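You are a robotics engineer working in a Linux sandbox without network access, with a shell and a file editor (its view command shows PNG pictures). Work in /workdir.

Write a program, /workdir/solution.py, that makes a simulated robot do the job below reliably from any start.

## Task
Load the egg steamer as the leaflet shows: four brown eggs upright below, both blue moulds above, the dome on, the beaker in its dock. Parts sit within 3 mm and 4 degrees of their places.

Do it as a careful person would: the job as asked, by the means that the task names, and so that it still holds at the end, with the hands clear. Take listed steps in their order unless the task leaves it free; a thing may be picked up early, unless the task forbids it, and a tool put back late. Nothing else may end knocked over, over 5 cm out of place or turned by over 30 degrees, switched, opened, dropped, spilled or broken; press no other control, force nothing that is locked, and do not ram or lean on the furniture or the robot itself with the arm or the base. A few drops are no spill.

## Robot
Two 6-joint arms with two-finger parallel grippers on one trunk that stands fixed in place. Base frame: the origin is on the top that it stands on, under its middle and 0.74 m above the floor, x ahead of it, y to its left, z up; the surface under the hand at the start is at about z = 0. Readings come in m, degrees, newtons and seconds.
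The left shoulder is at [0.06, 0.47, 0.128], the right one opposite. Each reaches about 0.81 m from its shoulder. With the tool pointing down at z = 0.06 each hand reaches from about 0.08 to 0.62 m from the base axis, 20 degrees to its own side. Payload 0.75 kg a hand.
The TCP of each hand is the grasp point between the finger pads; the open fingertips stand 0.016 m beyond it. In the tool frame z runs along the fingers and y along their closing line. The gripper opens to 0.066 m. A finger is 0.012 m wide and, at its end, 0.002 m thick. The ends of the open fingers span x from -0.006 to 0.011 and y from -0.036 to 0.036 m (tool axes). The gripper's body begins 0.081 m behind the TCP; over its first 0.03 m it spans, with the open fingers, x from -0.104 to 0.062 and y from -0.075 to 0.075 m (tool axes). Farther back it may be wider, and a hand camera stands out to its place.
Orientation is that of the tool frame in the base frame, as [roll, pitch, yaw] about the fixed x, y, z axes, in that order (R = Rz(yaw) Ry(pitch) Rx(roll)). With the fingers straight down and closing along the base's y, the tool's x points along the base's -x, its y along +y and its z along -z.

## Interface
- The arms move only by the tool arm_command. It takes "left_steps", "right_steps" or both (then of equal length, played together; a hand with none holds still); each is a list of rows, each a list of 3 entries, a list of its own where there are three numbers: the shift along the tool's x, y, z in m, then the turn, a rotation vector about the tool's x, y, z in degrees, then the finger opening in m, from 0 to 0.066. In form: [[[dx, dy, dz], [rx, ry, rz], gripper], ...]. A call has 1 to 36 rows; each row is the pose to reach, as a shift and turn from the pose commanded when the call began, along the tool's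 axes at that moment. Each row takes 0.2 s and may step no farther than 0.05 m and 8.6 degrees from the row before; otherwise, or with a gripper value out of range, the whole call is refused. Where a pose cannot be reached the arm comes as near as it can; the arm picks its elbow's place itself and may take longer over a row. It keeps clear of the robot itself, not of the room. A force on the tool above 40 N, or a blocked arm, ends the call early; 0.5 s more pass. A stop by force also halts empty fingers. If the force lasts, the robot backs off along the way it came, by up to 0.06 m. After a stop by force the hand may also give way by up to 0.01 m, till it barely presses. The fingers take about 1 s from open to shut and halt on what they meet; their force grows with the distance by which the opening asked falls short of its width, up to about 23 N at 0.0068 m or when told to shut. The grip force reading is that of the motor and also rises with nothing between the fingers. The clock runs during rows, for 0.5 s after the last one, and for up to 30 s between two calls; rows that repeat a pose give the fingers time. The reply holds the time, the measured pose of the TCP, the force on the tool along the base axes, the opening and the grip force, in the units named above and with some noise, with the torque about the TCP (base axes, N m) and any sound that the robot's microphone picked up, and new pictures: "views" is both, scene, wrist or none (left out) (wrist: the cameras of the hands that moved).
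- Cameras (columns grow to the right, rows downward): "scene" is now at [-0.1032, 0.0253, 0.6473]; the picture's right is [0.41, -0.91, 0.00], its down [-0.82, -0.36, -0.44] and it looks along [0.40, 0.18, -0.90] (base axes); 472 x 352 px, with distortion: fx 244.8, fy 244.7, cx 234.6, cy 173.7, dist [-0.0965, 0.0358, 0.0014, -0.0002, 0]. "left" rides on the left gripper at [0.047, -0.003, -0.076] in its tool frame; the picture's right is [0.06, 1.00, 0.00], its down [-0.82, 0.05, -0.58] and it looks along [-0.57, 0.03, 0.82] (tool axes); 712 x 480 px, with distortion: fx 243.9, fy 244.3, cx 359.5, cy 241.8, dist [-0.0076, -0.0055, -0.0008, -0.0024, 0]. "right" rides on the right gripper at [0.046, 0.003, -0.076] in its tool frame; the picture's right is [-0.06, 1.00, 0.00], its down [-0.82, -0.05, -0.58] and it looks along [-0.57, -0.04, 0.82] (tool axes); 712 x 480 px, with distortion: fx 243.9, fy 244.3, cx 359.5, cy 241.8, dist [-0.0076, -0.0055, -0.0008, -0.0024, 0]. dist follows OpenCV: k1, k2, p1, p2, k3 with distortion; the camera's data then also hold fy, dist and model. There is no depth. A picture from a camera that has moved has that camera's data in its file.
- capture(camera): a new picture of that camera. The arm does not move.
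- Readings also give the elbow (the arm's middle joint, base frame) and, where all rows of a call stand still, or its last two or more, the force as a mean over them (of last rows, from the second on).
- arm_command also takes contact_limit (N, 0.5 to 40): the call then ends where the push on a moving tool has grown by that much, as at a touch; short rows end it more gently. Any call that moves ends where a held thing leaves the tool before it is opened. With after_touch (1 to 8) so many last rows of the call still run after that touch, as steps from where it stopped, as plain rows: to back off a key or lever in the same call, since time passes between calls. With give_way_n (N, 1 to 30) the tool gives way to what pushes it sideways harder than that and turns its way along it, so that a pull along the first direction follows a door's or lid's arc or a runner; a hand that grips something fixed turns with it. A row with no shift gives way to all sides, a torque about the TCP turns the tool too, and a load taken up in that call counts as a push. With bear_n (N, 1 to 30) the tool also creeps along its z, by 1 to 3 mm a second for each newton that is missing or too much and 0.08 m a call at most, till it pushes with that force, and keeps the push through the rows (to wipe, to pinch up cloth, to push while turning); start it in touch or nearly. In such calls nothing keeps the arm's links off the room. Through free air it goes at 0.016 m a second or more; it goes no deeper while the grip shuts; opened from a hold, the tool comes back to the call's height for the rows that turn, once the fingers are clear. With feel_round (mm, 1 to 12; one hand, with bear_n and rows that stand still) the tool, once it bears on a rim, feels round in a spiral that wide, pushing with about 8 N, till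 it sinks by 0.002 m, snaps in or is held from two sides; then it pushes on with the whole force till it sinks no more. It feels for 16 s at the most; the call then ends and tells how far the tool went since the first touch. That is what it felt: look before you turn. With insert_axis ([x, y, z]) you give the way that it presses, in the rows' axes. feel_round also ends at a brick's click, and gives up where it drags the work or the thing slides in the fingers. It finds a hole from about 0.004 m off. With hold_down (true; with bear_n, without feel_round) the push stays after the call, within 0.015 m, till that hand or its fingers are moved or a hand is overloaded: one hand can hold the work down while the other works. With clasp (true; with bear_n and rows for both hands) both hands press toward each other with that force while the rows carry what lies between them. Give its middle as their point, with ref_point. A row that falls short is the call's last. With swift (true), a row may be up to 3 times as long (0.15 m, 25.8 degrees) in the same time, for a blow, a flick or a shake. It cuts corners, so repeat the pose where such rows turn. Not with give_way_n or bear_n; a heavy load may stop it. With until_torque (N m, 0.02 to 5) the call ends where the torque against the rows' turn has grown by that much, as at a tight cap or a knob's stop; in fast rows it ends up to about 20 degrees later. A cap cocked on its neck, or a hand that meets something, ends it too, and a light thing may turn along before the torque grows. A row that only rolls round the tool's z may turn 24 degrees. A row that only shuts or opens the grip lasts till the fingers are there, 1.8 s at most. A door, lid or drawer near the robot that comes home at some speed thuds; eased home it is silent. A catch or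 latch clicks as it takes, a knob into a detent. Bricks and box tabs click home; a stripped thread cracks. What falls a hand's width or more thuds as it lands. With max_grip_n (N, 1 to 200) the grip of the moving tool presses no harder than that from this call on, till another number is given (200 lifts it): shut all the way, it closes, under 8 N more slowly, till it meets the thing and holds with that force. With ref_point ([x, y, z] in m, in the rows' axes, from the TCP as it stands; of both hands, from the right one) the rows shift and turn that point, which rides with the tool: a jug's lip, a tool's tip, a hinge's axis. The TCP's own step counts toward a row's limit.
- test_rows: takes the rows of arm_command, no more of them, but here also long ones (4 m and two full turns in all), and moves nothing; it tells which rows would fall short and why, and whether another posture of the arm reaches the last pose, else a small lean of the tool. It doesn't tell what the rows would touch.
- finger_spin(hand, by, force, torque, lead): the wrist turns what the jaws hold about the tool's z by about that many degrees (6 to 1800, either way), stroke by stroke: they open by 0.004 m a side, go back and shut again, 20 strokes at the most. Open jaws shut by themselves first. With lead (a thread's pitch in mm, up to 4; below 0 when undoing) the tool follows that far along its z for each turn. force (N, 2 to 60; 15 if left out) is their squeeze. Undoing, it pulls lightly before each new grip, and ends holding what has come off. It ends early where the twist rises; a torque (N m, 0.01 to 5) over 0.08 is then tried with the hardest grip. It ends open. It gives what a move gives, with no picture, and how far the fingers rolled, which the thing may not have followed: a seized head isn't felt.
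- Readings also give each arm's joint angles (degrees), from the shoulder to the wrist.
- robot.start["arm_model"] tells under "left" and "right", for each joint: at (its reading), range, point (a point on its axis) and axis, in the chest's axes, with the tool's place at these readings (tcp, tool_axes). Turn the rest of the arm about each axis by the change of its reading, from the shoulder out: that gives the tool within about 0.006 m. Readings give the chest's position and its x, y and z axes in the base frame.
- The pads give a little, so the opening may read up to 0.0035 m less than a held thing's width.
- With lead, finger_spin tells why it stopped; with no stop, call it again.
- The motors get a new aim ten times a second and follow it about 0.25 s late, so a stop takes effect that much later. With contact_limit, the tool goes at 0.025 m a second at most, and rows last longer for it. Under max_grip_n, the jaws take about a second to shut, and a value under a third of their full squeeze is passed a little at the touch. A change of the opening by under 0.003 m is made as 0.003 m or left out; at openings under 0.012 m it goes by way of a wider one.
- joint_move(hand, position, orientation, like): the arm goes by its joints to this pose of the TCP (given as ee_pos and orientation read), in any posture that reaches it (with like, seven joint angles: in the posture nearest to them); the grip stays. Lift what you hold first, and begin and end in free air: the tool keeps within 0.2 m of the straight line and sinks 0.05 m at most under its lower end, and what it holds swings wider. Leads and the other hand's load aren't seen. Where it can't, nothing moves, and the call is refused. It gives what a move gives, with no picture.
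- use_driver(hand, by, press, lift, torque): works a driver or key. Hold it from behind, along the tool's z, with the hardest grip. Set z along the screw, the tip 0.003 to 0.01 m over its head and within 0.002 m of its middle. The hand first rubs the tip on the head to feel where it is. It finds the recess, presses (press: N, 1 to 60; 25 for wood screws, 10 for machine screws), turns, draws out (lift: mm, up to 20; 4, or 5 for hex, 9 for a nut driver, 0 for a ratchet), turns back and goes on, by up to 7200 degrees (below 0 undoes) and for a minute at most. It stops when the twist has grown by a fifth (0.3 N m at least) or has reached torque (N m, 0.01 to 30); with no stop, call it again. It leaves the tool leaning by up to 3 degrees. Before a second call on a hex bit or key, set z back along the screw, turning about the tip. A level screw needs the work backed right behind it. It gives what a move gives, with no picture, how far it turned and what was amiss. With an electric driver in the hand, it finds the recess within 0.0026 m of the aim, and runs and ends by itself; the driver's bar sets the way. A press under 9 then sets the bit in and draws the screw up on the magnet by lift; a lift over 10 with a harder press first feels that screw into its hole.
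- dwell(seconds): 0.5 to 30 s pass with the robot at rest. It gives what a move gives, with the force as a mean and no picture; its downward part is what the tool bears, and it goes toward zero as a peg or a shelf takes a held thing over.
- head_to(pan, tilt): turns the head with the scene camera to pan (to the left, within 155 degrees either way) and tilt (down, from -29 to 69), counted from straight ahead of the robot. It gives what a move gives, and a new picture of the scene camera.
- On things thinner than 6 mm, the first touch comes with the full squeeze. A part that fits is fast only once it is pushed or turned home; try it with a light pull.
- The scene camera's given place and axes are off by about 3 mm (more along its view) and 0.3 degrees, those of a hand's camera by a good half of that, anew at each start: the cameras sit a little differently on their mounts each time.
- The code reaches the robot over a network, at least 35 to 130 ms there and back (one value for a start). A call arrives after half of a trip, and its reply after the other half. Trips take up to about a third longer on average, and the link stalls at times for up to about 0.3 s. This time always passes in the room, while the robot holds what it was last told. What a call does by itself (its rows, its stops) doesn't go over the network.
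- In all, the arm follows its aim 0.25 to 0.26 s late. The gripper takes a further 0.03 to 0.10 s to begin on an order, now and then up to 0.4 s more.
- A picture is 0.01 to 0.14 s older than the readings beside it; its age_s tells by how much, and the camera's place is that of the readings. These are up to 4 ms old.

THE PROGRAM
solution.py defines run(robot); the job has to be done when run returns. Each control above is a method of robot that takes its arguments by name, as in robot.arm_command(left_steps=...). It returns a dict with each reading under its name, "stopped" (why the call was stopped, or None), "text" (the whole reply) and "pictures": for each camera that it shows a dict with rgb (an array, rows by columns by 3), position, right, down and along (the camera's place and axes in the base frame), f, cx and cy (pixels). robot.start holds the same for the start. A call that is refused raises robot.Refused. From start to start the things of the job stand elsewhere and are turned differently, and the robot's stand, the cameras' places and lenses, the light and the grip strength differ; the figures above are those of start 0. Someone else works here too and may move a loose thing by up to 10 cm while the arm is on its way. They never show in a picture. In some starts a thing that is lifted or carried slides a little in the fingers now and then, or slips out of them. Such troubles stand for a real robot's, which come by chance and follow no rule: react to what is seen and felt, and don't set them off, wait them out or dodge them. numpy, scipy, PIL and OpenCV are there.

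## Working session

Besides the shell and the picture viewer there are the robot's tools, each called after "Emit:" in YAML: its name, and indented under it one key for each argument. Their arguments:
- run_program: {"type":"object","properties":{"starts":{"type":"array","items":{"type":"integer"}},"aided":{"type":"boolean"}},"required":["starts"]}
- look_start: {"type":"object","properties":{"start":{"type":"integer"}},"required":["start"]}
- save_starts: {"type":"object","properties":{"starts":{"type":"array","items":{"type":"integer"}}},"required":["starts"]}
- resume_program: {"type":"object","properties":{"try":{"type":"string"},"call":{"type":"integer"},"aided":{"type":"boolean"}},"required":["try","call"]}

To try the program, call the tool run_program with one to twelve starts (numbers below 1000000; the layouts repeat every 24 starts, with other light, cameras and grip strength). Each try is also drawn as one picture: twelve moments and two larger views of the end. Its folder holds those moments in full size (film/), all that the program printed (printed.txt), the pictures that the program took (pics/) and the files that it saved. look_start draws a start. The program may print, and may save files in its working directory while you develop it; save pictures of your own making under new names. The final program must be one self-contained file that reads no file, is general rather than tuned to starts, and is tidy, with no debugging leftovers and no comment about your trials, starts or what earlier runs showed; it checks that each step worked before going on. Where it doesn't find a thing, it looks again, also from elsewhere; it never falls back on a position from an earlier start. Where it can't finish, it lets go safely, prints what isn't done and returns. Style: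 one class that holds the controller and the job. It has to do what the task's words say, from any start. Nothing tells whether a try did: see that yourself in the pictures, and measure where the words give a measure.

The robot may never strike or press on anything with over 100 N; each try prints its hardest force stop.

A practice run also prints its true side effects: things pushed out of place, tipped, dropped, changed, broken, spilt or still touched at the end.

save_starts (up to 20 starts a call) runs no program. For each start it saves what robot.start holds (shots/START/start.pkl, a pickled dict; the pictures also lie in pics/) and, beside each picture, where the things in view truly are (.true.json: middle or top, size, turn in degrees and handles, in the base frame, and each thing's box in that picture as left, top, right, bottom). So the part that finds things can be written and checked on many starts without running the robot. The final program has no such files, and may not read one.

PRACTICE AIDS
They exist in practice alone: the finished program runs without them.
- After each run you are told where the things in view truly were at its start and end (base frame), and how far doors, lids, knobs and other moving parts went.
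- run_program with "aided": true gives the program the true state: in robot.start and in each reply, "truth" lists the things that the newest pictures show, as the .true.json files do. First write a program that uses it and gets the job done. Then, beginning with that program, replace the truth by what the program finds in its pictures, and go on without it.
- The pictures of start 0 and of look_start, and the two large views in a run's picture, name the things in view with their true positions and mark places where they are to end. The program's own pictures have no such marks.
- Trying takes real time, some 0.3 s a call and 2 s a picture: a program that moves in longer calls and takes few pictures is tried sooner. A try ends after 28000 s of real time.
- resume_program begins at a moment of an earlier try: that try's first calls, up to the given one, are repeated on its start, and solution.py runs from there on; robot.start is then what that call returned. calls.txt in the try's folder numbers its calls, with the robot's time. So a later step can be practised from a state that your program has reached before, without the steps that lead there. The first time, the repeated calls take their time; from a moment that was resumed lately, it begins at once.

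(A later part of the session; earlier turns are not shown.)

```bash
cd /workdir; cat dev/src/p1_geometry.py dev/src/p2_shapes.py
```

```text
"""Load the egg steamer in the leaflet's order: pan, rack, eggs, tier, moulds, dome, beaker.

Things are found by their colours and measured by fitting their outlines to the pictures. One Kalman
filter takes all these fits and keeps the places of the things together with the errors of the arms'
readings and of the cameras' mounts. Grasps and paths are chosen for reach and clearance. Every
part is looked at before it is taken, while it is held and after it is put in.

Lengths are in metres and angles in radians, except in the tables of shapes (millimetres).
A pose is a 4 x 4 matrix; a twist is a shift followed by a rotation vector.
"""
import itertools
from types import SimpleNamespace as Record

import cv2
import numpy as np
from scipy.spatial.transform import Rotation

MM = 0.001
DEG = np.pi / 180
X, Y, Z = range(3)


# ---------------------------------------------------------------------------- geometry

def about(axis, angle):
    """Rotation matrices about a coordinate axis."""
    angle = np.asarray(angle, float)
    i, j = (axis + 1) % 3, (axis + 2) % 3
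    rotation = np.zeros(angle.shape + (3, 3))
    rotation[..., axis, axis] = 1
    rotation[..., i, i] = rotation[..., j, j] = np.cos(angle)
    rotation[..., j, i] = np.sin(angle)
    rotation[..., i, j] = -np.sin(angle)
    return rotation


def frame(position=(0, 0, 0), rotation=np.eye(3)):
    position = np.asarray(position, float)
    pose = np.zeros(np.broadcast_shapes(position.shape[:-1], rotation.shape[:-2]) + (4, 4))
    pose[..., :3, :3] = rotation
    pose[..., :3, 3] = position
    pose[..., 3, 3] = 1
    return pose


def spin(angle):
    return frame(rotation=about(Z, angle))


def raised(pose, height):
    return frame((0, 0, height)) @ pose


def upward(pose, height):
    """Poses on the way straight up."""
    return frame(np.linspace(0, 1, 2 + int(height / 0.012))[:, None] * (0, 0, height)) @ pose


def inverse(pose):
    back = np.swapaxes(pose[..., :3, :3], -1, -2)
    return frame(-(back @ pose[..., :3, 3:])[..., 0], back)


def moved(pose, points):
    """Points (n x 3) taken through one pose or through each of many."""
    return points @ np.swapaxes(pose[..., :3, :3], -1, -2) + pose[..., None, :3, 3]


def pose_of(twist):
    twist = np.asarray(twist, float)
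    return frame(twist[..., :3], Rotation.from_rotvec(twist[..., 3:]).as_matrix())


def twist_of(pose):
    return np.concatenate([pose[..., :3, 3], Rotation.from_matrix(pose[..., :3, :3]).as_rotvec()], -1)


def heading(pose):
    return np.arctan2(pose[..., Y, X], pose[..., X, X])


def lean(pose):
    return np.arccos(np.clip(pose[..., Z, Z], -1, 1))


def wrapped(angle, period=2 * np.pi):
    return (angle + period / 2) % period - period / 2


def length(vectors):
    return np.linalg.norm(vectors, axis=-1)


def unit(vectors):
    return vectors / (length(vectors)[..., None] + 1e-12)


def grid(*axes):
    return np.stack(np.meshgrid(*axes, indexing="ij"), -1).reshape(-1, len(axes)).astype(float)


def adjoint(pose):
    """Takes twists from a pose's own frame to the frame that the pose is given in."""
    rotation = pose[:3, :3]
    return np.block([[rotation, np.cross(pose[:3, 3], rotation.T).T], [np.zeros((3, 3)), rotation]])


def seen_from(pose, covariance):
    """The covariance of a twist, taken into the frame of this pose."""
    change = adjoint(inverse(pose))
    return change @ covariance @ change.T


def spread(shift, turn, rise=None, tilt=None):
    """Covariance of a twist from standard deviations in millimetres and degrees."""
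    rise = shift if rise is None else rise
    tilt = turn if tilt is None else tilt
    return np.diag(np.r_[shift * MM, shift * MM, rise * MM, tilt * DEG, tilt * DEG, turn * DEG] ** 2)


# ---------------------------------------------------------------------------- arm kinematics

JOINTS = [0, 1, 3, 4, 5, 6]
LINK_MASSES = (0.8, 1.1, 1.1)
REACH = 0.588


def links_of(model, chest):
    """Link sizes and joint ranges from the robot's own description of an arm."""
    points = np.array(model["point"])[JOINTS] + chest
    waist = np.arctan2(-model["axis"][1][X], model["axis"][1][Y])
    upper = (about(Z, waist) @ about(Y, model["at"][1] * DEG)).T @ (points[2] - points[1])
    return Record(shoulder=points[1], upper=upper * [1, 0, 1], fore=length(points[4] - points[2]),
                  hand=length(np.array(model["tcp"]) + chest - points[4]),
                  limits=np.array(model["range"])[JOINTS] * DEG)


def chain(links, joints):
    """The tool's pose, the upper arm's crook, the elbow, the wrist and the joints' axes at these joint angles."""
    rotations = [np.eye(3)]
    axes = (Z, Y, Y, Z, Y, Z)
    for index, axis in enumerate(axes):
        rotations.append(rotations[-1] @ about(axis, joints[..., index]))
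    elbow = links.shoulder + rotations[2] @ links.upper
    wrist = elbow + links.fore * rotations[3][..., Z]
    return Record(tool=frame(wrist + links.hand * rotations[6][..., Z], rotations[6]), elbow=elbow, wrist=wrist,
                  crook=links.shoulder + links.upper[Z] * rotations[2][..., Z],
                  axes=[rotation[..., axis] for rotation, axis in zip(rotations[1:], axes)])


def joints_for(links, tool):
    """Joint angles, elbow up, that give these tool poses."""
    wrist = tool[..., :3, 3] - links.hand * tool[..., :3, Z] - links.shoulder
    upper, span = length(links.upper), length(wrist)
    bend = np.arccos(np.clip((span ** 2 - upper ** 2 - links.fore ** 2) / (2 * upper * links.fore), -1, 1))
    slope = (np.arctan2(length(wrist[..., :2]), wrist[..., Z])
             - np.arctan2(links.fore * np.sin(bend), upper + links.fore * np.cos(bend)))
    crook = np.arctan2(links.upper[X], links.upper[Z])
    waist = np.arctan2(wrist[..., Y], wrist[..., X])
    rest = np.swapaxes(about(Z, waist) @ about(Y, slope + bend), -1, -2) @ tool[..., :3, :3]
    return np.stack([waist, slope - crook, bend + crook, np.arctan2(rest[..., Y, Z], rest[..., X, Z]), lean(rest),
                     np.arctan2(rest[..., Z, Y], -rest[..., Z, X])], -1)


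def within_reach(links, path, left_limit):
    """The path, drawn in where the wrist wouldn't reach, and pushed out where the crook would lean beyond the limit."""
    wrist = path[:, :3, 3] - links.hand * path[:, :3, Z] - links.shoulder
    level, outward = length(wrist[:, :2]), unit(wrist * [1, 1, 0])
    leaning = (left_limit - links.shoulder[Y]) / links.upper[Z] / np.maximum(-outward[:, Y], 0.01)
    elbow = about(Y, -np.arcsin(np.minimum(leaning, 0.9))) @ links.upper
    nearest = elbow[:, X] + np.sqrt(np.maximum(links.fore ** 2 - (wrist - elbow)[:, Z] ** 2, 0))
    farthest = np.sqrt(np.maximum(REACH ** 2 - wrist[:, Z] ** 2, 0))
    return frame(outward * (np.clip(level, nearest, farthest) - level)[:, None]) @ path


def pointing(yaw, pitch=0.0):
    """A hand pointing down; yaw turns its front from the base's x, pitch swings its fingers to the front."""
    return frame(rotation=about(Z, yaw) @ about(Y, np.pi - np.asarray(pitch)))


def weight_torques(links, joints, load=0.0):
    """Torque (N m) that the arm's weight and a load (kg) at the TCP put on each joint."""
    arm = chain(links, joints)
    tcp = arm.tool[..., :3, 3]
    weights = [(1, LINK_MASSES[0], links.shoulder + 0.66 * (arm.elbow - links.shoulder)),
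               (2, LINK_MASSES[1], (arm.elbow + arm.wrist) / 2),
               (5, LINK_MASSES[2], arm.wrist + 0.4 * (tcp - arm.wrist)), (5, load, tcp)]
    pivots = [links.shoulder, links.shoulder, arm.elbow, arm.wrist, arm.wrist, arm.wrist]
    torques = []
    for index, (axis, pivot) in enumerate(zip(arm.axes, pivots)):
        moment = sum(9.81 * mass * (centre - pivot) for last, mass, centre in weights if last >= index)
        torques.append(axis[..., Y] * moment[..., X] - axis[..., X] * moment[..., Y])
    return np.stack(torques, -1)


# ---------------------------------------------------------------------------- shapes

# How the colour changes when an edge is crossed from the inside to the outside.
DARK, LIGHT, WARM, BLUE, ANY = (1, 1, 1), (-1, -1, -1), (-1, 0, 1), (1, 0, -1), (0, 0, 0)
# Which part of a rim makes an edge: the range of the cosine between its outward way and the camera.
ALL_ROUND, FAR_SIDE, NEAR_SIDE = (-1, 1), (-1, -0.03), (0.12, 1)
SOLID = 1000

# Colours against the table's, as logarithms of red/green, blue/green and green: mean and deviation.
COLOURS = {
    "table": ((0.0, 0.0, -0.1), (0.03, 0.035, 0.2)),
    "cream": ((0.13, -0.2, -0.1), (0.04, 0.07, 0.3)),
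    "paper": ((0.115, -0.1, 0.0), (0.03, 0.03, 0.25)),
    "steel": ((0.13, -0.08, -0.7), (0.035, 0.035, 0.6)),
    "grey": ((0.02, -0.025, -0.82), (0.03, 0.03, 0.24)),
    "teal": ((-0.045, -0.015, -0.62), (0.03, 0.03, 0.18)),
    "black": ((0.06, -0.03, -1.6), (0.1, 0.1, 0.35)),
    "shell": ((0.45, -0.52, -0.3), (0.09, 0.09, 0.35)),
    "brown": ((0.47, -0.54, -0.38), (0.08, 0.08, 0.3)),
    "wood": ((0.31, -0.44, -0.19), (0.05, 0.06, 0.25)),
    "yolk or blue": (((0.15, -0.57, 0.15), (-0.5, 0.39, -0.85)), ((0.09, 0.18, 0.16), (0.1, 0.06, 0.4))),
    "amber": ((0.45, -1.05, -0.6), (0.18, 0.42, 0.5)),
}
# What a colour has to be told from, if not just the table.
RIVALS = {"table": [], "brown": ["table", "wood"]}


def outline(half_x, half_y, corner, z, at=(0, 0), step=5.0):
    """Points round a level rounded rectangle, and the outward way at each."""
    points, outward = [], []
    corners = np.array([(1, 1), (-1, 1), (-1, -1), (1, -1), (1, 1)]) * (half_x - corner, half_y - corner)
    for side, (first, second) in enumerate(zip(corners, corners[1:])):
        count = max(6, round(corner * np.pi / 2 / step))
        straight = round(length(second - first) / step)
        angles = (side + np.r_[(np.arange(count) + 0.5) / count, np.ones(straight)]) * np.pi / 2
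        share = np.r_[np.zeros(count), (np.arange(straight) + 0.5) / max(straight, 1)]
        outward.append(np.c_[np.cos(angles), np.sin(angles), 0 * angles])
        points.append(np.c_[first + share[:, None] * (second - first) + at, 0 * angles + z] + corner * outward[-1])
    return np.vstack(points) * MM, np.vstack(outward)


def disc(radius):
    return radius, radius, radius


def rim(size, z, tint, facing=ALL_ROUND, at=(0, 0)):
    """Rows of point, outward way, tint and facing range for an edge that lies level in the part."""
    points, outward = outline(*size, z, at)
    return np.c_[points, outward, np.tile(tint + facing, (len(points), 1))]


def body(levels, tint):
    """A convex body through these (size, z) levels, of which the silhouette is seen."""
    return np.vstack([outline(*size, z, step=1.5)[0] for size, z in levels]), tint


def solid(size, bottom, top, wall=SOLID, at=(0, 0)):
    """An upright rounded block, or a tube if it has a wall."""
    return np.array([*at, *size, bottom, top, wall]) * MM


def patch(colour, points, weight=1.0):
    """Points that show a colour or, with a weight below zero, don't."""
    return colour, np.array(points, float) * MM, weight


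def ring(size, z, at=(0, 0)):
    return outline(*size, z, at, step=20)[0] / MM


def edges(rims=(), bodies=()):
    return Record(rims=np.vstack([np.zeros((0, 11)), *rims]), bodies=bodies)


def shape(near, far=None, solids=(), glass=(), patches=(), period=0.0, mass=0.05, nod=0.0, lying=()):
    """Near and far are the edges that show from close by, and from high above and afar.

    Solids hide what lies behind them and glass doesn't. A period of 0 marks a round thing.
    Nod is how far (degrees) a picture may deceive about its lean toward the camera.
    For a thing that may topple, lying lists its tilts and the heights of its middle then.
    """
    blocks = np.array([*solids, *glass])
    middle = frame((0, 0, blocks[:, 6].max() / 2))
    toppled = [frame((0, 0, height * MM), about(Z, turn * DEG) @ about(Y, tilt * DEG)) @ inverse(middle)
               for tilt, height in lying for turn in range(0, 360, 45)]
    return Record(near=near, far=far or near, solids=blocks[:len(solids)], blocks=blocks, middle=middle, toppled=toppled,
                  patches=patches, period=period * DEG, mass=mass, nod=nod * DEG, height=blocks[:, 6].max(),
                  radius=(length(blocks[:, :2]) + length(blocks[:, 2:4] - blocks[:, 4:5]) + blocks[:, 4]).max(),
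                  skin=np.vstack([outline(*block[2:5] / MM, z / MM, block[:2] / MM, step=15)[0]
                                  for block in blocks for z in block[5:7]]))


BASE_OUTSIDE, RECESS, WELL = (79, 73, 33), (72.85, 66.85, 27), (64.7, 58.7, 18.7)
TRAY, TIER_INSIDE = (71, 65, 25.2), (68.05, 62.05, 22.3)
PAN, PAN_INSIDE, DOME = (62.5, 56.5, 16.7), (59.9, 53.9, 14.1), (67, 61, 21)
DOCK = (103.6, 0)
RACK_HOLES = list(itertools.product((-34, 34), (-30, 30)))
HOLDER_HOLES = list(itertools.product((-34, 34), (-34, 34)))
TIER_RINGS = [(-36, 0), (36, 0)]
EGG_LEVELS = [(disc(21.65 * np.sqrt(1 - up ** 2) * (1 + 0.07 * up + 0.025 * up ** 2)), 28 + 28 * up)
              for up in np.sin(np.linspace(-1.52, 1.52, 40))]
BEAKER_LEVELS = [(disc(15), 0), (disc(18.1), 60)]
DOME_KNOB = [(disc(14), 51.7), (disc(14), 63.5), (disc(11), 67)]
HOLDER = (61, 61, 14)
LEAFLET_SLOPE = 0.506


def leaflet_points(across, heights):
    return np.array([(LEAFLET_SLOPE * z, y, z) for y, z in grid(across, heights)])


SHAPES = {
    "base": shape(
        edges([rim(BASE_OUTSIDE, 60.6, ANY, FAR_SIDE), rim(BASE_OUTSIDE, 60.6, LIGHT, NEAR_SIDE), rim(RECESS, 60.6, DARK),
               rim(RECESS, 51, LIGHT, FAR_SIDE), rim(WELL, 50.4, DARK, (-1, 0)), rim(WELL, 50.4, ANY, (0, 1)),
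               rim(WELL, 28.1, LIGHT, (-1, -0.15)), rim(disc(45.2), 28.3, ANY),
               rim(disc(20.85), 27.7, ANY, at=DOCK), rim(disc(16.95), 27.7, DARK, at=DOCK)]),
        edges([rim(BASE_OUTSIDE, 60.6, LIGHT, NEAR_SIDE), rim(disc(45.2), 28.3, BLUE), rim(disc(15), 27.7, DARK, at=DOCK),
               rim(disc(20.9), 0, WARM, NEAR_SIDE, DOCK)], [body([(BASE_OUTSIDE, 0), (BASE_OUTSIDE, 60.6)], ANY)]),
        solids=[solid(BASE_OUTSIDE, 50.4, 60.6, 6), solid(BASE_OUTSIDE, 28, 50.4, 14.3), solid(BASE_OUTSIDE, 0, 28),
                solid(disc(21), 0, 27.7, 4, DOCK)],
        patches=[patch("cream", ring((76, 70, 30), 61)), patch("cream", ring((62, 56, 18), 51)),
                 patch("paper", ring(disc(25), 29.3), 0.4), patch("cream", ring(disc(15), 22, DOCK), 1.5),
                 patch("cream", ring((150, 100, 50), 15, (10, 0)), -0.5)],
        period=360),
    "pan": shape(
        edges([rim(PAN, 19, ANY), rim(PAN_INSIDE, 18.85, ANY), rim(PAN_INSIDE, 4.1, ANY, (-1, -0.2))]),
        edges([], [body([(PAN, 0), (PAN, 19)], ANY)]),
        solids=[solid(PAN, 3, 19, 2.7), solid(PAN, 0, 3)],
        patches=[patch("steel", ring((52, 46, 10), 12)), patch("steel", ring(disc(25), 12), 0.5),
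                 patch("steel", ring((76, 70, 25), 10), -1)],
        period=180, mass=0.1),
    "rack": shape(
        edges([rim(TRAY, 3.8, ANY, (-1, 0)), rim(TRAY, 0.2, ANY, (0, 1))]
              + [rim(disc(19), z, tint, side, at) for at in RACK_HOLES
                 for z, tint, side in ((3.8, ANY, (0, 1)), (4.1, DARK, (-1, -0.25)), (0.4, ANY, (-1, 0)))]),
        edges([rim(TRAY, 2, ANY)] + [rim(disc(18.3), 2, ANY, at=at) for at in RACK_HOLES]),
        solids=[solid(TRAY, -0.3, 0), solid(disc(6), 4, 36), solid(disc(8), 36, 50)],
        glass=[solid(TRAY, 0, 4)],
        patches=[patch("grey", ring((64, 58, 20), 3)), patch("grey", ring((30, 3, 3), 3), 0.4),
                 patch("grey", np.vstack([ring(disc(7), 2, at)[::4] for at in RACK_HOLES]), -1),
                 patch("grey", ring((82, 76, 32), 0), -0.5)],
        period=180),
    "tier": shape(
        edges([rim(TRAY, 63, DARK, FAR_SIDE), rim(TIER_INSIDE, 63, DARK, (-1, -0.15)), rim(TIER_INSIDE, 56.5, LIGHT, (-1, -0.3))]
              + [rim(disc(20.05), 60.85, DARK, (-1, -0.15), at) for at in TIER_RINGS]
              + [rim(disc(22.45), 60.85, LIGHT, (0.15, 1), at) for at in TIER_RINGS]
              + [rim(disc(22.45), 56.4, DARK, (0.4, 1), at) for at in TIER_RINGS]
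              + [rim((25.25, 1.85, 1.85), 55.8, DARK, (-1, -0.1), (0, y)) for y in (-48, -40, -32, 32, 40, 48)]),
        edges([rim(disc(20), 58, ANY, at=at) for at in TIER_RINGS], [body([(TRAY, 0), (TRAY, 63)], DARK)]),
        solids=[solid(TRAY, 53, 55.8), solid(TRAY, 55.8, 63, 2.9), solid(disc(6.5), 55.8, 89)],
        glass=[solid(TRAY, 0, 53, 3)],
        patches=[patch("grey", ring((62, 56, 18), 62)), patch("grey", ring((34, 26, 10), 60)),
                 patch("grey", ring((84, 78, 34), 62), -0.7)],
        period=180, mass=0.12),
    "dome": shape(
        edges([rim((64, 58, 18), 0, ANY, (-1, -0.2))], [body([(DOME, 0), (DOME, 43)], ANY), body(DOME_KNOB, DARK)]),
        edges([], [body([(DOME, 0), (DOME, 42)], ANY), body(DOME_KNOB, DARK)]),
        solids=[solid(disc(7), 45, 51), solid(disc(14), 51, 67)],
        glass=[solid(DOME, 0, 45)],
        patches=[patch("teal", ring((56, 50, 15), 25)), patch("black", ring(disc(6), 60), 0.7),
                 patch("teal", ring((88, 82, 32), 25), -0.5)],
        period=180, mass=0.09),
    "egg": shape(
        edges([], [body(EGG_LEVELS, WARM)]),
        solids=[solid(disc(14.5), 0, 8), solid(disc(19), 8, 16), solid(disc(21.7), 16, 46), solid(disc(17), 46, 56)],
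        patches=[patch("shell", np.vstack([ring(disc(13), 28)[::2], ring(disc(5), 38)[::6], ring(disc(5), 18)[::6]])),
                 patch("brown", ring(disc(32), 28), -0.6)],
        mass=0.06, nod=4, lying=[(102, 22), (45, 21)]),
    "mould": shape(
        edges([rim(disc(21.8), 30, WARM, (0, 1)), rim(disc(21.7), 28.5, WARM, (-1, 0))],
              [body([(disc(18.3), 0), (disc(24.05), 30)], BLUE)]),
        edges([rim(disc(21), 29, WARM), rim(disc(18), 0, DARK, (0.25, 1))]),
        solids=[solid(disc(17), 0, 12), solid(disc(24), 24, 27), solid(disc(24), 27, 30, 2)],
        glass=[solid(disc(22), 10, 24)],
        patches=[patch("yolk or blue", ring(disc(13), 28)), patch("yolk or blue", ring(disc(34), 20), -0.6)],
        mass=0.04, lying=[(79, 20.8)]),
    "beaker": shape(
        edges([rim(disc(15), 60, DARK), rim(disc(18.1), 60, LIGHT, (0.2, 1)), rim(disc(12.5), 4, BLUE)], [body(BEAKER_LEVELS, WARM)]),
        edges([rim(disc(13), 60, DARK)], [body(BEAKER_LEVELS, WARM)]),
        solids=[solid(disc(16), 0, 30, 3), solid(disc(18), 30, 60, 3)],
        patches=[patch("amber", np.vstack([ring(disc(9), z)[::3] for z in (15, 35, 55)])),
                 patch("amber", ring(disc(36), 35), -0.5)],
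        mass=0.02, lying=[(87, 16.6)]),
    "holder": shape(
        edges([rim(HOLDER, 19, WARM, FAR_SIDE), rim(HOLDER, 0, WARM, NEAR_SIDE)]
              + [rim(disc(19), 19, DARK, FAR_SIDE, at) for at in HOLDER_HOLES]),
        solids=[solid(HOLDER, 0, 19)],
        patches=[patch("wood", ring((56, 56, 14), 19)), patch("wood", ring((72, 72, 20), 12), -1),
                 patch("wood", np.vstack([grid([0], range(-50, 51, 10), [19]), grid(range(-50, 51, 10), [0], [19])]))],
        period=90),
    "leaflet": shape(
        edges([], [(leaflet_points((-210, 210), (0, 265)) * MM, ANY)]),
        glass=[solid((150, 210, 1), 0, z + 24, at=(150 + LEAFLET_SLOPE * z, 0)) for z in range(0, 265, 24)],
        patches=[patch("paper", leaflet_points(range(-200, 201, 40), range(10, 260, 40))),
                 patch("paper", leaflet_points((-228, 228), range(10, 260, 20)), -0.5),
                 patch("paper", grid([-15], range(-200, 201, 20), [0]), -0.5)],
        period=360),
}
MAST = np.array([solid(disc(53), 0, 40), solid(disc(42), 40, 85), solid(disc(32), 85, 200, at=(-10, 0)),
                 solid(disc(34), 200, 400, at=(-35, 0)), solid(disc(38), 400, 600, at=(-80, 0)),
                 solid(disc(90), 580, 800, at=(-130, 0))])
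TURRET = np.array([solid(disc(104), 0, 25), solid(disc(68), 25, 165), solid((70, 50, 10), 0, 65, at=(-140, 0))])


def block_distances(blocks, points):
    """Signed level distance of points (... x blocks x 3) from the outline of each block."""
    beyond = abs(points[..., :2] - blocks[:, :2]) - blocks[:, 2:4] + blocks[:, 4:5]
    return length(np.maximum(beyond, 0)) + np.minimum(beyond.max(-1), 0) - blocks[:, 4]


def distance_from(blocks, points):
    """Signed distance of points from the nearest of the blocks."""
    points = points[..., None, :]
    level = block_distances(blocks, points)
    level = np.maximum(level, -level - blocks[:, 7])
    upright = np.maximum(blocks[:, 5] - points[..., Z], points[..., Z] - blocks[:, 6])
    outside = np.hypot(np.maximum(level, 0), np.maximum(upright, 0))
    return (outside + np.minimum(np.maximum(level, upright), 0)).min(-1)


def hidden_by(blocks, points, eye, margin):
    """Whether the blocks, grown by the margin, stand between each of the points and the eye."""
    points = points[:, None]
    sight = eye - points
    climb = np.where(abs(sight[..., Z]) < 1e-6, 1e-6, sight[..., Z])
    ends = np.stack([blocks[:, 5] - points[..., Z], blocks[:, 6] - points[..., Z]]) / climb
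    first, last = np.maximum(ends.min(0), 1.5 * MM / length(sight)), np.minimum(ends.max(0), 1)
    nearest = ((blocks[:, :2] - points[..., :2]) * sight[..., :2]).sum(-1) / (length(sight[..., :2]) ** 2 + 1e-12)
    shares = np.stack([first, (first + last) / 2, last, np.clip(nearest, first, last)])
    level = block_distances(blocks, points + shares[..., None] * sight)
    return ((first < last) & (level.min(0) < margin) & (level.max(0) > -blocks[:, 7] - margin)).any(-1)


def hand_bodies(gap):
    """Corner points, in the tool's frame, of the two fingers and of the other bodies of a hand."""
    sections = [(16, -6, 6, 2), (-30, -21, 18, 23), (-46, -29, 28, 26), (-70, -29, 24, 32)]
    finger = np.vstack([grid((back, front), (0, thick), [z]) for z, back, front, thick in sections]) * MM
    finger[:, Y] += gap / 2
    boxes = [grid((-30, 30), (-75, 75), (-111, -81)), grid((20, 62), (-22, 22), (-115, -72)),
             grid((-104, -20), (-32, 32), (-150, -85)), grid((-36, 36), (-36, 36), (-235, -111))]
    return [finger, finger * [1, -1, 1]] + [box * MM for box in boxes]


def hand_points(gap):
    """Points on the hand's surface, and how much room each should have beyond that of the fingers."""
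    left, right, *boxes = hand_bodies(gap)
    shares = np.linspace(0, 1, 6, endpoint=False)[:, None, None]
    fingers = np.vstack([(finger[:-4] + shares * (finger[4:] - finger[:-4])).reshape(-1, 3) for finger in (left, right)])
    rest = np.vstack([grid(*(np.linspace(low, high, 2 + int((high - low) / 0.036)) for low, high in zip(box[0], box[-1])))
                      for box in boxes])
    return np.vstack([fingers, rest]), np.r_[np.zeros(len(fingers)), np.full(len(rest), 6 * MM)]
```

```bash
cd /workdir; sed -n 1,360p dev/src/p4_job.py
```

```text
# ---------------------------------------------------------------------------- the job's figures

# Errors of an arm: joint offsets, sag for each N m, the camera's mount; then their deviations.
OFFSET, SAG, MOUNT, ARM_ERRORS = slice(0, 6), slice(6, 12), slice(12, 18), 18
ARM_DOUBT = np.r_[np.array([1.2, 1.2, 1.2, 2, 2, 2, 0.01, 0.1, 0.15, 0.6, 0.6, 0.6]) * DEG,
                  np.full(3, 1.3 * MM), np.full(3, 0.2 * DEG)]
SCENE = slice(2 * ARM_ERRORS, 2 * ARM_ERRORS + 6)
SCENE_DOUBT = np.r_[3 * MM, 3 * MM, 5 * MM, np.full(3, 0.35 * DEG)]

# How far the joints' aims lead their readings: for each N m of weight, for friction, and for friction with each N m.
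LAG = np.array([[0, 0.1, 0.1, 0.3, 0.3, 0.3], [0.16, 0.28, 0.18, 0.17, 0.19, 0.13], [0, 0.04, 0.04, 0.04, 0.04, 0]]) * DEG
LAG_DOUBT = np.r_[np.zeros(6), 0.35 * LAG.ravel()]

ROW_SHIFT, ROW_TURN = 0.035, 7 * DEG
WIDE_OPEN, LEAST_OPEN, FULL_GRIP = 0.066, 0.0122, 200
GOOD_MATCH, POOR_MATCH = 0.6, 0.4
LANDMARKS = ("base", "rack", "tier", "holder")
ROUNDS = 18
RELAY_EFFORT, NARROW_EFFORT, REGRASP_EFFORT, DROP_EFFORT = 4.5, 2.0, 1.8, 0.05 / MM
# A thing that leans more than this has toppled. It may also be taken at these angles to its axis.
TOPPLED, TOPPLED_PITCHES = 30 * DEG, np.outer((1, -1), np.arange(40, 101, 10)).ravel() * DEG
TOUCH, TOUCH_FORCE = 2.2 * MM, 3.0
WALL_GAP = 0.018
SLIDE, ASIDE = 3.5 * MM, np.array([(0, 0), (0, 0), (1, 1), (-1, -1), (1, -1), (-1, 1)]) * 1.2 * MM

# What is looked for, in this order: how many there are, and the least score that counts as a find.
SOUGHT = {"leaflet": (1, 0.25), "base": (1, 0.38), "holder": (1, 0.25), "rack": (1, 0.27), "dome": (1, 0.42),
          "tier": (1, 0.3), "pan": (1, 0.36), "egg": (4, 0.33), "mould": (2, 0.35), "beaker": (1, 0.2)}


def on_table(pose):
    return bool(pose[Z, 3] < 4 * MM)


def middle_of(thing):
    return (thing.pose @ thing.model.middle)[:3, 3]


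def about_middle(thing, pose, covariance):
    """The doubt of a thing at this pose, from one given along the base's axes at its middle."""
    return seen_from(inverse(frame((pose @ thing.model.middle)[:3, 3])) @ pose, covariance)


def slanted(thing, angle):
    """A held thing's pose, swung about its middle toward the line of the fingers."""
    pivot, axis = frame(middle_of(thing)), unit(np.cross(thing.pose[:3, Z], (0, 0, -1)))
    return pivot @ pose_of(np.r_[0, 0, 0, angle * axis]) @ inverse(pivot) @ thing.pose


def goal_at(pose, seat=None, drop=0.0, slant=0.0):
    """Where a part is let go. Each new grasp takes about 50 degrees off a slant."""
    effort = DROP_EFFORT * drop + slant + REGRASP_EFFORT * np.ceil(slant / (50 * DEG))
    return Record(pose=raised(pose, drop), seat=seat, drop=drop, slant=slant, effort=effort)


def easiest(ways):
    return min(ways, key=lambda way: way.effort)


def grip(height, depth, width, slack, force, pitches, tilt=1.5, press=2.5, sway=2.0):
    """How a part is held: at what height, how far beyond the TCP, its width there, the slack of the open fingers,
    the squeeze (N) and the hand's pitches; how far it may lean in its seat, how far it is pressed beyond it,
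    and how far it tends to tip in the fingers."""
    opening, narrow = np.clip((width + slack / np.array([1, 2.2])) * MM, LEAST_OPEN, WIDE_OPEN).tolist()
    return Record(point=np.array([0, 0, height * MM]), depth=depth * MM, width=width * MM, force=force, press=press * MM,
                  opening=opening, narrow=narrow, release=(width + slack / 3) * MM, pitches=np.array(pitches) * DEG, sway=sway,
                  limits=np.array([3.2 * MM, 2.8 * MM, tilt * DEG, 3.5 * DEG]))


GRIPS = {
    "pan": grip(15, 11.5, 2.7, 10, FULL_GRIP, (0,), tilt=2.5),
    "rack": grip(43, 5, 16, 20, FULL_GRIP, (0, 10, 20, 30, -10, -20)),
    "egg": grip(30, 9, 43, 19, 13, (0, 12, 24, 36, -12, -24), tilt=2.8, press=0, sway=0.6),
    "tier": grip(78, 4, 13, 20, FULL_GRIP, (0, 10, 20, 30, 40, -10)),
    "mould": grip(27, 6, 48, 17, 6, (0, 12, 24, 36, -12, -24), tilt=3.5),
    "dome": grip(59, 7, 28, 20, FULL_GRIP, (0, 10, 20, 30, -10, -20)),
    "beaker": grip(54, 9, 35.5, 20, 8, (0, 10, 20, 30, 40, 50, -10, -20, -30, -40), tilt=4),
}


def step(kind, host, places, height, entry, drops=(0,), slants=()):
    """A part goes to one of these places on its host, which guides it from the entry's height on.

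    Where the hand has no room to follow it all the way down, it slides the last bit, one of the drops, by itself.
    A part that has toppled may first be rested there at one of the slants, and then be taken anew.
    """
    return Record(kind=kind, host=host, seats=frame([(x * MM, y * MM, height * MM) for x, y in places]),
                  entry=entry * MM, drops=np.array(drops) * MM, slants=np.array(slants) * DEG)


STEPS = [step("pan", "base", [(0, 0)], 28.3, 22, drops=[15]), step("rack", "base", [(0, 0)], 50.4, 10),
         step("egg", "rack", RACK_HOLES, -12.3, 8, slants=[30, 45, 60, 75]), step("tier", "base", [(0, 0)], 54.4, 7),
         step("mould", "tier", TIER_RINGS, 55.8, 5, slants=[30]), step("dome", "tier", [(0, 0)], 55.8, 7),
         step("beaker", "base", [DOCK], 8, 20, drops=[0, 6, 12])]


# ---------------------------------------------------------------------------- controller and job

class SteamerLoader:
    """A step that goes wrong raises RuntimeError; the job then looks round and tries it afresh."""

    def __init__(self, robot):
        self.robot = robot
        self.errors = np.zeros(SCENE.stop)
        self.doubt = np.diag(np.r_[ARM_DOUBT, ARM_DOUBT, SCENE_DOUBT] ** 2)
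        self.things = []
        self.overview = None
        self.tries, self.random = 0, np.random.default_rng(0)
        self.arms = [self.new_arm(name, index) for index, name in enumerate(("left", "right"))]
        self.note(robot.start)
        for arm in self.arms:
            self.forget_aim(arm)
            arm.mount = inverse(arm.read_pose) @ camera_as_read(robot.start["pictures"][arm.name])
        for kind, (count, _) in SOUGHT.items():
            for _ in range(count):
                self.add_thing(kind)
        self.base = next(thing for thing in self.things if thing.kind == "base")
        self.table_edge = self.arms[0].links.shoulder[Y] + TURRET[0, 2]

    def new_arm(self, name, index):
        links = links_of(self.robot.start["arm_model"][name], np.array(self.robot.start["chest position"]))
        return Record(name=name, links=links, slot=slice(index * ARM_ERRORS, (index + 1) * ARM_ERRORS), joints=None,
                      held=None, calibrated=False, opening=WIDE_OPEN, squeeze=FULL_GRIP, lag=LAG, lag_doubt=np.diag(LAG_DOUBT ** 2),
                      rest=frame(links.shoulder * [0, 1, 0] + (0.25, 0, 0.27)) @ pointing(0))

    # ------------------------------------------------------------------------ what is known

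    def note(self, reply):
        """Take in the readings of a reply. The farther a joint turns, the less its old offset holds."""
        for arm in self.arms:
            if arm.name + "_ee_pos" in reply:
                rotation = Rotation.from_euler("xyz", reply[arm.name + "_orientation"], degrees=True).as_matrix()
                arm.read_pose = frame(reply[arm.name + "_ee_pos"], rotation)
                arm.gap, arm.force = reply[arm.name + "_finger_gap"], reply[arm.name + "_force"]
                joints = joints_for(arm.links, arm.read_pose)
                if arm.joints is not None:
                    index = np.arange(6) + arm.slot.start
                    self.doubt[index, index] += (0.1 * DEG) ** 2 * abs(joints - arm.joints)
                arm.joints = joints
        return reply

    def load(self, arm):
        return arm.held.model.mass if arm.held else 0.0

    def tool_pose(self, arm, joints=None, errors=None):
        """Where the tool truly is at these readings."""
        joints = arm.joints if joints is None else joints
        errors = (self.errors if errors is None else errors)[..., arm.slot]
        torques = weight_torques(arm.links, joints, self.load(arm))
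        return chain(arm.links, joints + errors[..., OFFSET] + errors[..., SAG] * torques).tool

    def readings_for(self, arm, poses):
        """The joint readings at which the tool truly has these poses."""
        aims = poses
        for _ in range(3):
            aims = aims @ inverse(self.tool_pose(arm, joints_for(arm.links, aims))) @ poses
        return joints_for(arm.links, aims)

    def camera_pose(self, view, errors=None):
        errors = self.errors if errors is None else errors
        if view.arm is None:
            return view.as_read @ pose_of(errors[..., SCENE])
        return self.tool_pose(view.arm, view.joints, errors) @ view.arm.mount @ pose_of(errors[..., view.arm.slot][..., MOUNT])

    def place_of(self, thing, errors=None):
        return self.tool_pose(thing.holder, errors=errors) @ thing.pose if thing.holder else thing.pose

    def of_kind(self, kind):
        return [thing for thing in self.things if thing.kind == kind and not thing.lost]

    def add_thing(self, kind):
        slot = slice(len(self.doubt), len(self.doubt) + 6)
        self.doubt = np.pad(self.doubt, (0, 6))
        self.things.append(Record(kind=kind, model=SHAPES[kind], slot=slot, pose=frame((9, 9, 0)), holder=None, seat=None,
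                                  lost=True, fresh=True, votes=0, doubtful=False, sought=False, misfits=0, misses=[]))

    def riders(self, thing):
        """The parts that go along when this thing is moved."""
        return [other for other in self.things if thing is self.base and other.seat is not None]

    def lose(self, thing):
        """A seated part counts as lost together with the base, and is found again with it."""
        thing = thing if thing.seat is None else self.base
        for other in [thing] + self.riders(thing):
            other.lost, other.sought = True, False

    def assume(self, thing, pose, doubt):
        """Forget what was known of a thing's pose and begin again from this one."""
        thing.pose, thing.lost = pose, False
        self.doubt[thing.slot] = self.doubt[:, thing.slot] = 0
        self.doubt[thing.slot, thing.slot] = doubt

    # ------------------------------------------------------------------------ looking

    def look(self, arm=None):
        """A new view from a hand's camera or the scene camera, with the robot's own bodies masked."""
        name = arm.name if arm else "scene"
        picture = self.robot.capture(camera=name)["pictures"][name]
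        view = view_of(picture)
        view.arm, view.as_read = arm, camera_as_read(picture)
        if arm:
            view.joints = arm.joints = joints_for(arm.links, view.as_read @ inverse(arm.mount))
        into_camera = inverse(self.camera_pose(view))
        for other in self.arms:
            bodies = [moved(self.tool_pose(other), points) for points in hand_bodies(other.gap)]
            if other is arm:
                bodies = bodies[:2]
            else:
                limbs = chain(other.links, other.joints)
                cube = grid((-0.03, 0.03), (-0.03, 0.03), (-0.03, 0.03))
                bodies += [np.vstack([limbs.elbow + cube, end + cube]) for end in (limbs.wrist, other.links.shoulder)]
            mask_bodies(view, [moved(into_camera, points) for points in bodies], 7 if arm else 2)
        return view

    def blockers(self, thing, pose, eye):
        """The other things that may stand between an eye and a thing at this pose."""
        found = []
        for other in self.things:
            if other is not thing and not other.lost:
                place = self.place_of(other)
                sight, offset = eye - pose[:3, 3], place[:3, 3] - pose[:3, 3]
                aside = length(offset - np.clip(offset @ sight / (sight @ sight), 0, 1) * sight)
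                if aside < thing.model.radius + other.model.radius + other.model.height:
                    found.append((inverse(place) @ pose, other.model.blocks))
        return found + [(inverse(other.pose) @ thing.pose, other.model.blocks) for other in self.riders(thing) if other.lost]

    def relation(self, view, thing):
        """A thing's pose in the camera's frame, and how it changes with all that the filter keeps."""
        errors = self.errors + NUDGE * np.vstack([np.zeros(len(self.errors)), np.eye(len(self.errors))])
        poses = inverse(self.camera_pose(view, errors)) @ self.place_of(thing, errors)
        slopes = np.zeros((6, len(self.doubt)))
        slopes[:, :len(self.errors)] = twist_of(inverse(poses[0]) @ poses[1:]).T / NUDGE
        slopes[:, thing.slot] = np.eye(6)
        return poses[0], slopes

    def fit(self, view, thing, slack=0.0):
        """Fit a thing to a view, allowing for the filter's doubt and this much more."""
        guess, slopes = self.relation(view, thing)
        camera, place = self.camera_pose(view), self.place_of(thing)
        doubt = slopes @ self.doubt @ slopes.T + fit_bias(view, thing.model, guess) + slack
        sway = np.sqrt(np.trace(doubt[:3, :3]) + np.trace(doubt[3:, 3:]) * thing.model.radius ** 2)
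        wide = sway * view.focal[0] / length(guess[:3, 3]) > 2.5
        fit = best_fit(view, thing.model, guess, doubt, self.blockers(thing, place, camera[:3, 3]), wide)
        if fit:
            fit.slack = slack
        return fit

    def absorb(self, view, thing, fit):
        """Update the filter with a fit."""
        self.doubt[thing.slot, thing.slot] += fit.slack
        noise = np.eye(len(fit.pulls)) + fit.slopes @ fit_bias(view, thing.model, fit.pose) @ fit.slopes.T
        errors, poses = self.errors, [other.pose for other in self.things]
        change = np.zeros(len(self.doubt))
        for _ in range(2):
            guess, slopes = self.relation(view, thing)
            slopes = fit.slopes @ slopes
            surprise = fit.pulls - fit.slopes @ twist_of(inverse(fit.pose) @ guess) + slopes @ change
            gain = np.linalg.solve(slopes @ self.doubt @ slopes.T + noise, slopes @ self.doubt).T
            change = gain @ surprise
            self.errors = errors + change[:len(errors)]
            for other, pose in zip(self.things, poses):
                other.pose = pose @ pose_of(change[other.slot])
        kept = np.eye(len(self.doubt)) - gain @ slopes
        self.doubt = kept @ self.doubt @ kept.T + gain @ noise @ gain.T

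    def measure(self, view, thing, slack=None, least=POOR_MATCH):
        """True if the thing shows where it was expected or within the slack, False if not, None if it is hidden."""
        fit = self.fit(view, thing)
        if fit is None or fit.count < 20:
            return None
        if slack is not None and (fit.match < GOOD_MATCH or fit.strain > 12):
            wider = self.fit(view, thing, slack)
            if (wider and wider.count >= 20 and wider.strain < 18
                    and wider.match - 0.004 * wider.strain > fit.match - 0.004 * fit.strain + 0.08):
                fit = wider
        if fit.match < least or fit.strain > 60:
            return False
        self.absorb(view, thing, fit)
        return True

    def settle_turn(self, view, thing):
        """From afar a thing's quarter turns look alike. Views from close by vote on them with the edges that match."""
        pose, votes = thing.pose, []
        quarters = spin(np.arange(0, max(thing.model.period - DEG, DEG), np.pi / 2))
        for quarter in quarters:
            thing.pose = pose @ quarter
            fit = self.fit(view, thing, self.slack_of(thing))
            votes.append(fit.count * (fit.match - POOR_MATCH) if fit else 0.0)
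        votes = thing.votes + np.array(votes)
        thing.pose, thing.fresh, thing.votes = pose, np.sum(votes > votes.max() - 12) > 1, np.roll(votes, -votes.argmax())
        if votes.argmax():
            self.assume(thing, pose @ quarters[votes.argmax()], self.slack_of(thing) / 2)

    def settle_stance(self, view, thing):
        """If a thing that can topple doesn't look as thought, see whether it stands or lies otherwise."""
        fit = self.fit(view, thing, self.slack_of(thing))
        if fit and fit.match < 0.7:
            options = self.stances(view, thing, self.footing(thing, middle_of(thing)), np.inf)
            match, pose = max(options, key=lambda option: option[0], default=(0, None))
            if match > fit.match + 0.12:
                self.assume(thing, pose, about_middle(thing, pose, spread(4, 8, 2, 4)))

    def slack_of(self, thing):
        """How a thing may have shifted since it was last seen: in the fingers, or on what it stands on."""
        if thing.holder:
            return seen_from(thing.pose, np.diag(np.r_[4 * MM, 1 * MM, 5 * MM, 3 * DEG, 8 * DEG, 3 * DEG] ** 2))
        if thing.seat is not None:
            return about_middle(thing, thing.pose, spread(3, 3, 0.3, 0.3))
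        return about_middle(thing, thing.pose, spread(8, 8, 0.1, 0.1) if on_table(thing.pose) else spread(3, 5, 7, 7))

    def study(self, arm, *subjects, strict=False):
        """Look with a hand's camera and measure the subjects and the large things near by. Tells how each subject did.

        A strict look asks for a good match, though for less each time that a thing has missed it.
        """
        view = self.look(arm)
        eye = self.camera_pose(view)[:3, 3]
        for thing in self.things:
            if (thing.kind in LANDMARKS and not (thing.lost or thing.fresh) and length(self.place_of(thing)[:3, 3] - eye) < 0.35
                    and not any(thing is subject for subject in subjects)):
                self.measure(view, thing)
        for thing in subjects:
            if thing.fresh:
                self.settle_turn(view, thing)
            if thing.model.toppled and not thing.holder:
                self.settle_stance(view, thing)
        return [self.measure(view, thing, self.slack_of(thing),
                             max(POOR_MATCH, strict * (GOOD_MATCH - 0.06 * (len(thing.misses) + bool(thing.model.period)))))
                for thing in subjects]

    def vacant(self, spots, thing, room=0.008):
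        """Whether these spots on the table have so much room from all other things."""
        free = block_distances(MAST[:1], spots[:, None])[:, 0] > room - 0.008
        for other in self.things:
            if other is not thing and not other.lost and not other.holder:
                if (other.kind, thing.kind) != ("holder", "egg") or not thing.lost:
                    upright = frame(middle_of(other), about(Z, heading(other.pose)))
                    free &= block_distances(other.model.blocks, moved(inverse(upright), spots)[:, None]).min(-1) > room
        return free

    def footing(self, thing, spot):
        """Where an upright thing's foot is at this spot: on the table or, for an egg, in the holder or the rack."""
        for kind, reach, height in (("holder", HOLDER[X], 3), ("rack", TRAY[X], STEPS[2].seats[0, Z, 3] / MM)):
            for host in self.of_kind(kind) * (thing.kind == "egg"):
                if abs(moved(inverse(host.pose), spot[None])[0, :2]).max() < reach * MM:
                    return frame((*spot[:2], host.pose[Z, 3] + height * MM))
        return frame((*spot[:2], 0))

    def stances(self, view, thing, foot, enough):
        """Fit a thing upright on this foot and, unless that matches well enough, lying there. Gives matches and poses."""
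        camera, lifted = self.camera_pose(view), foot[Z, 3] > MM
        upright = spread(5, 11 if thing.model.period else 0.3, *((0.5, 0.3) if on_table(foot) else (3, 4)))
        guesses = [(foot, upright, 1.0)] + [(raised(foot @ pose, 0.01 * lifted), spread(5, 15, 1 + 3 * lifted, 5), 0.9)
                                            for pose in thing.model.toppled if lifted or lean(pose) > 2 * TOPPLED]
        for pose, doubt, credit in guesses:
            fit = best_fit(view, thing.model, inverse(camera) @ pose, about_middle(thing, pose, doubt),
                           self.blockers(thing, pose, camera[:3, 3]), True)
            if fit and fit.count >= 20:
                yield credit * fit.match, camera @ fit.pose
                if pose is foot and fit.match > enough:
```

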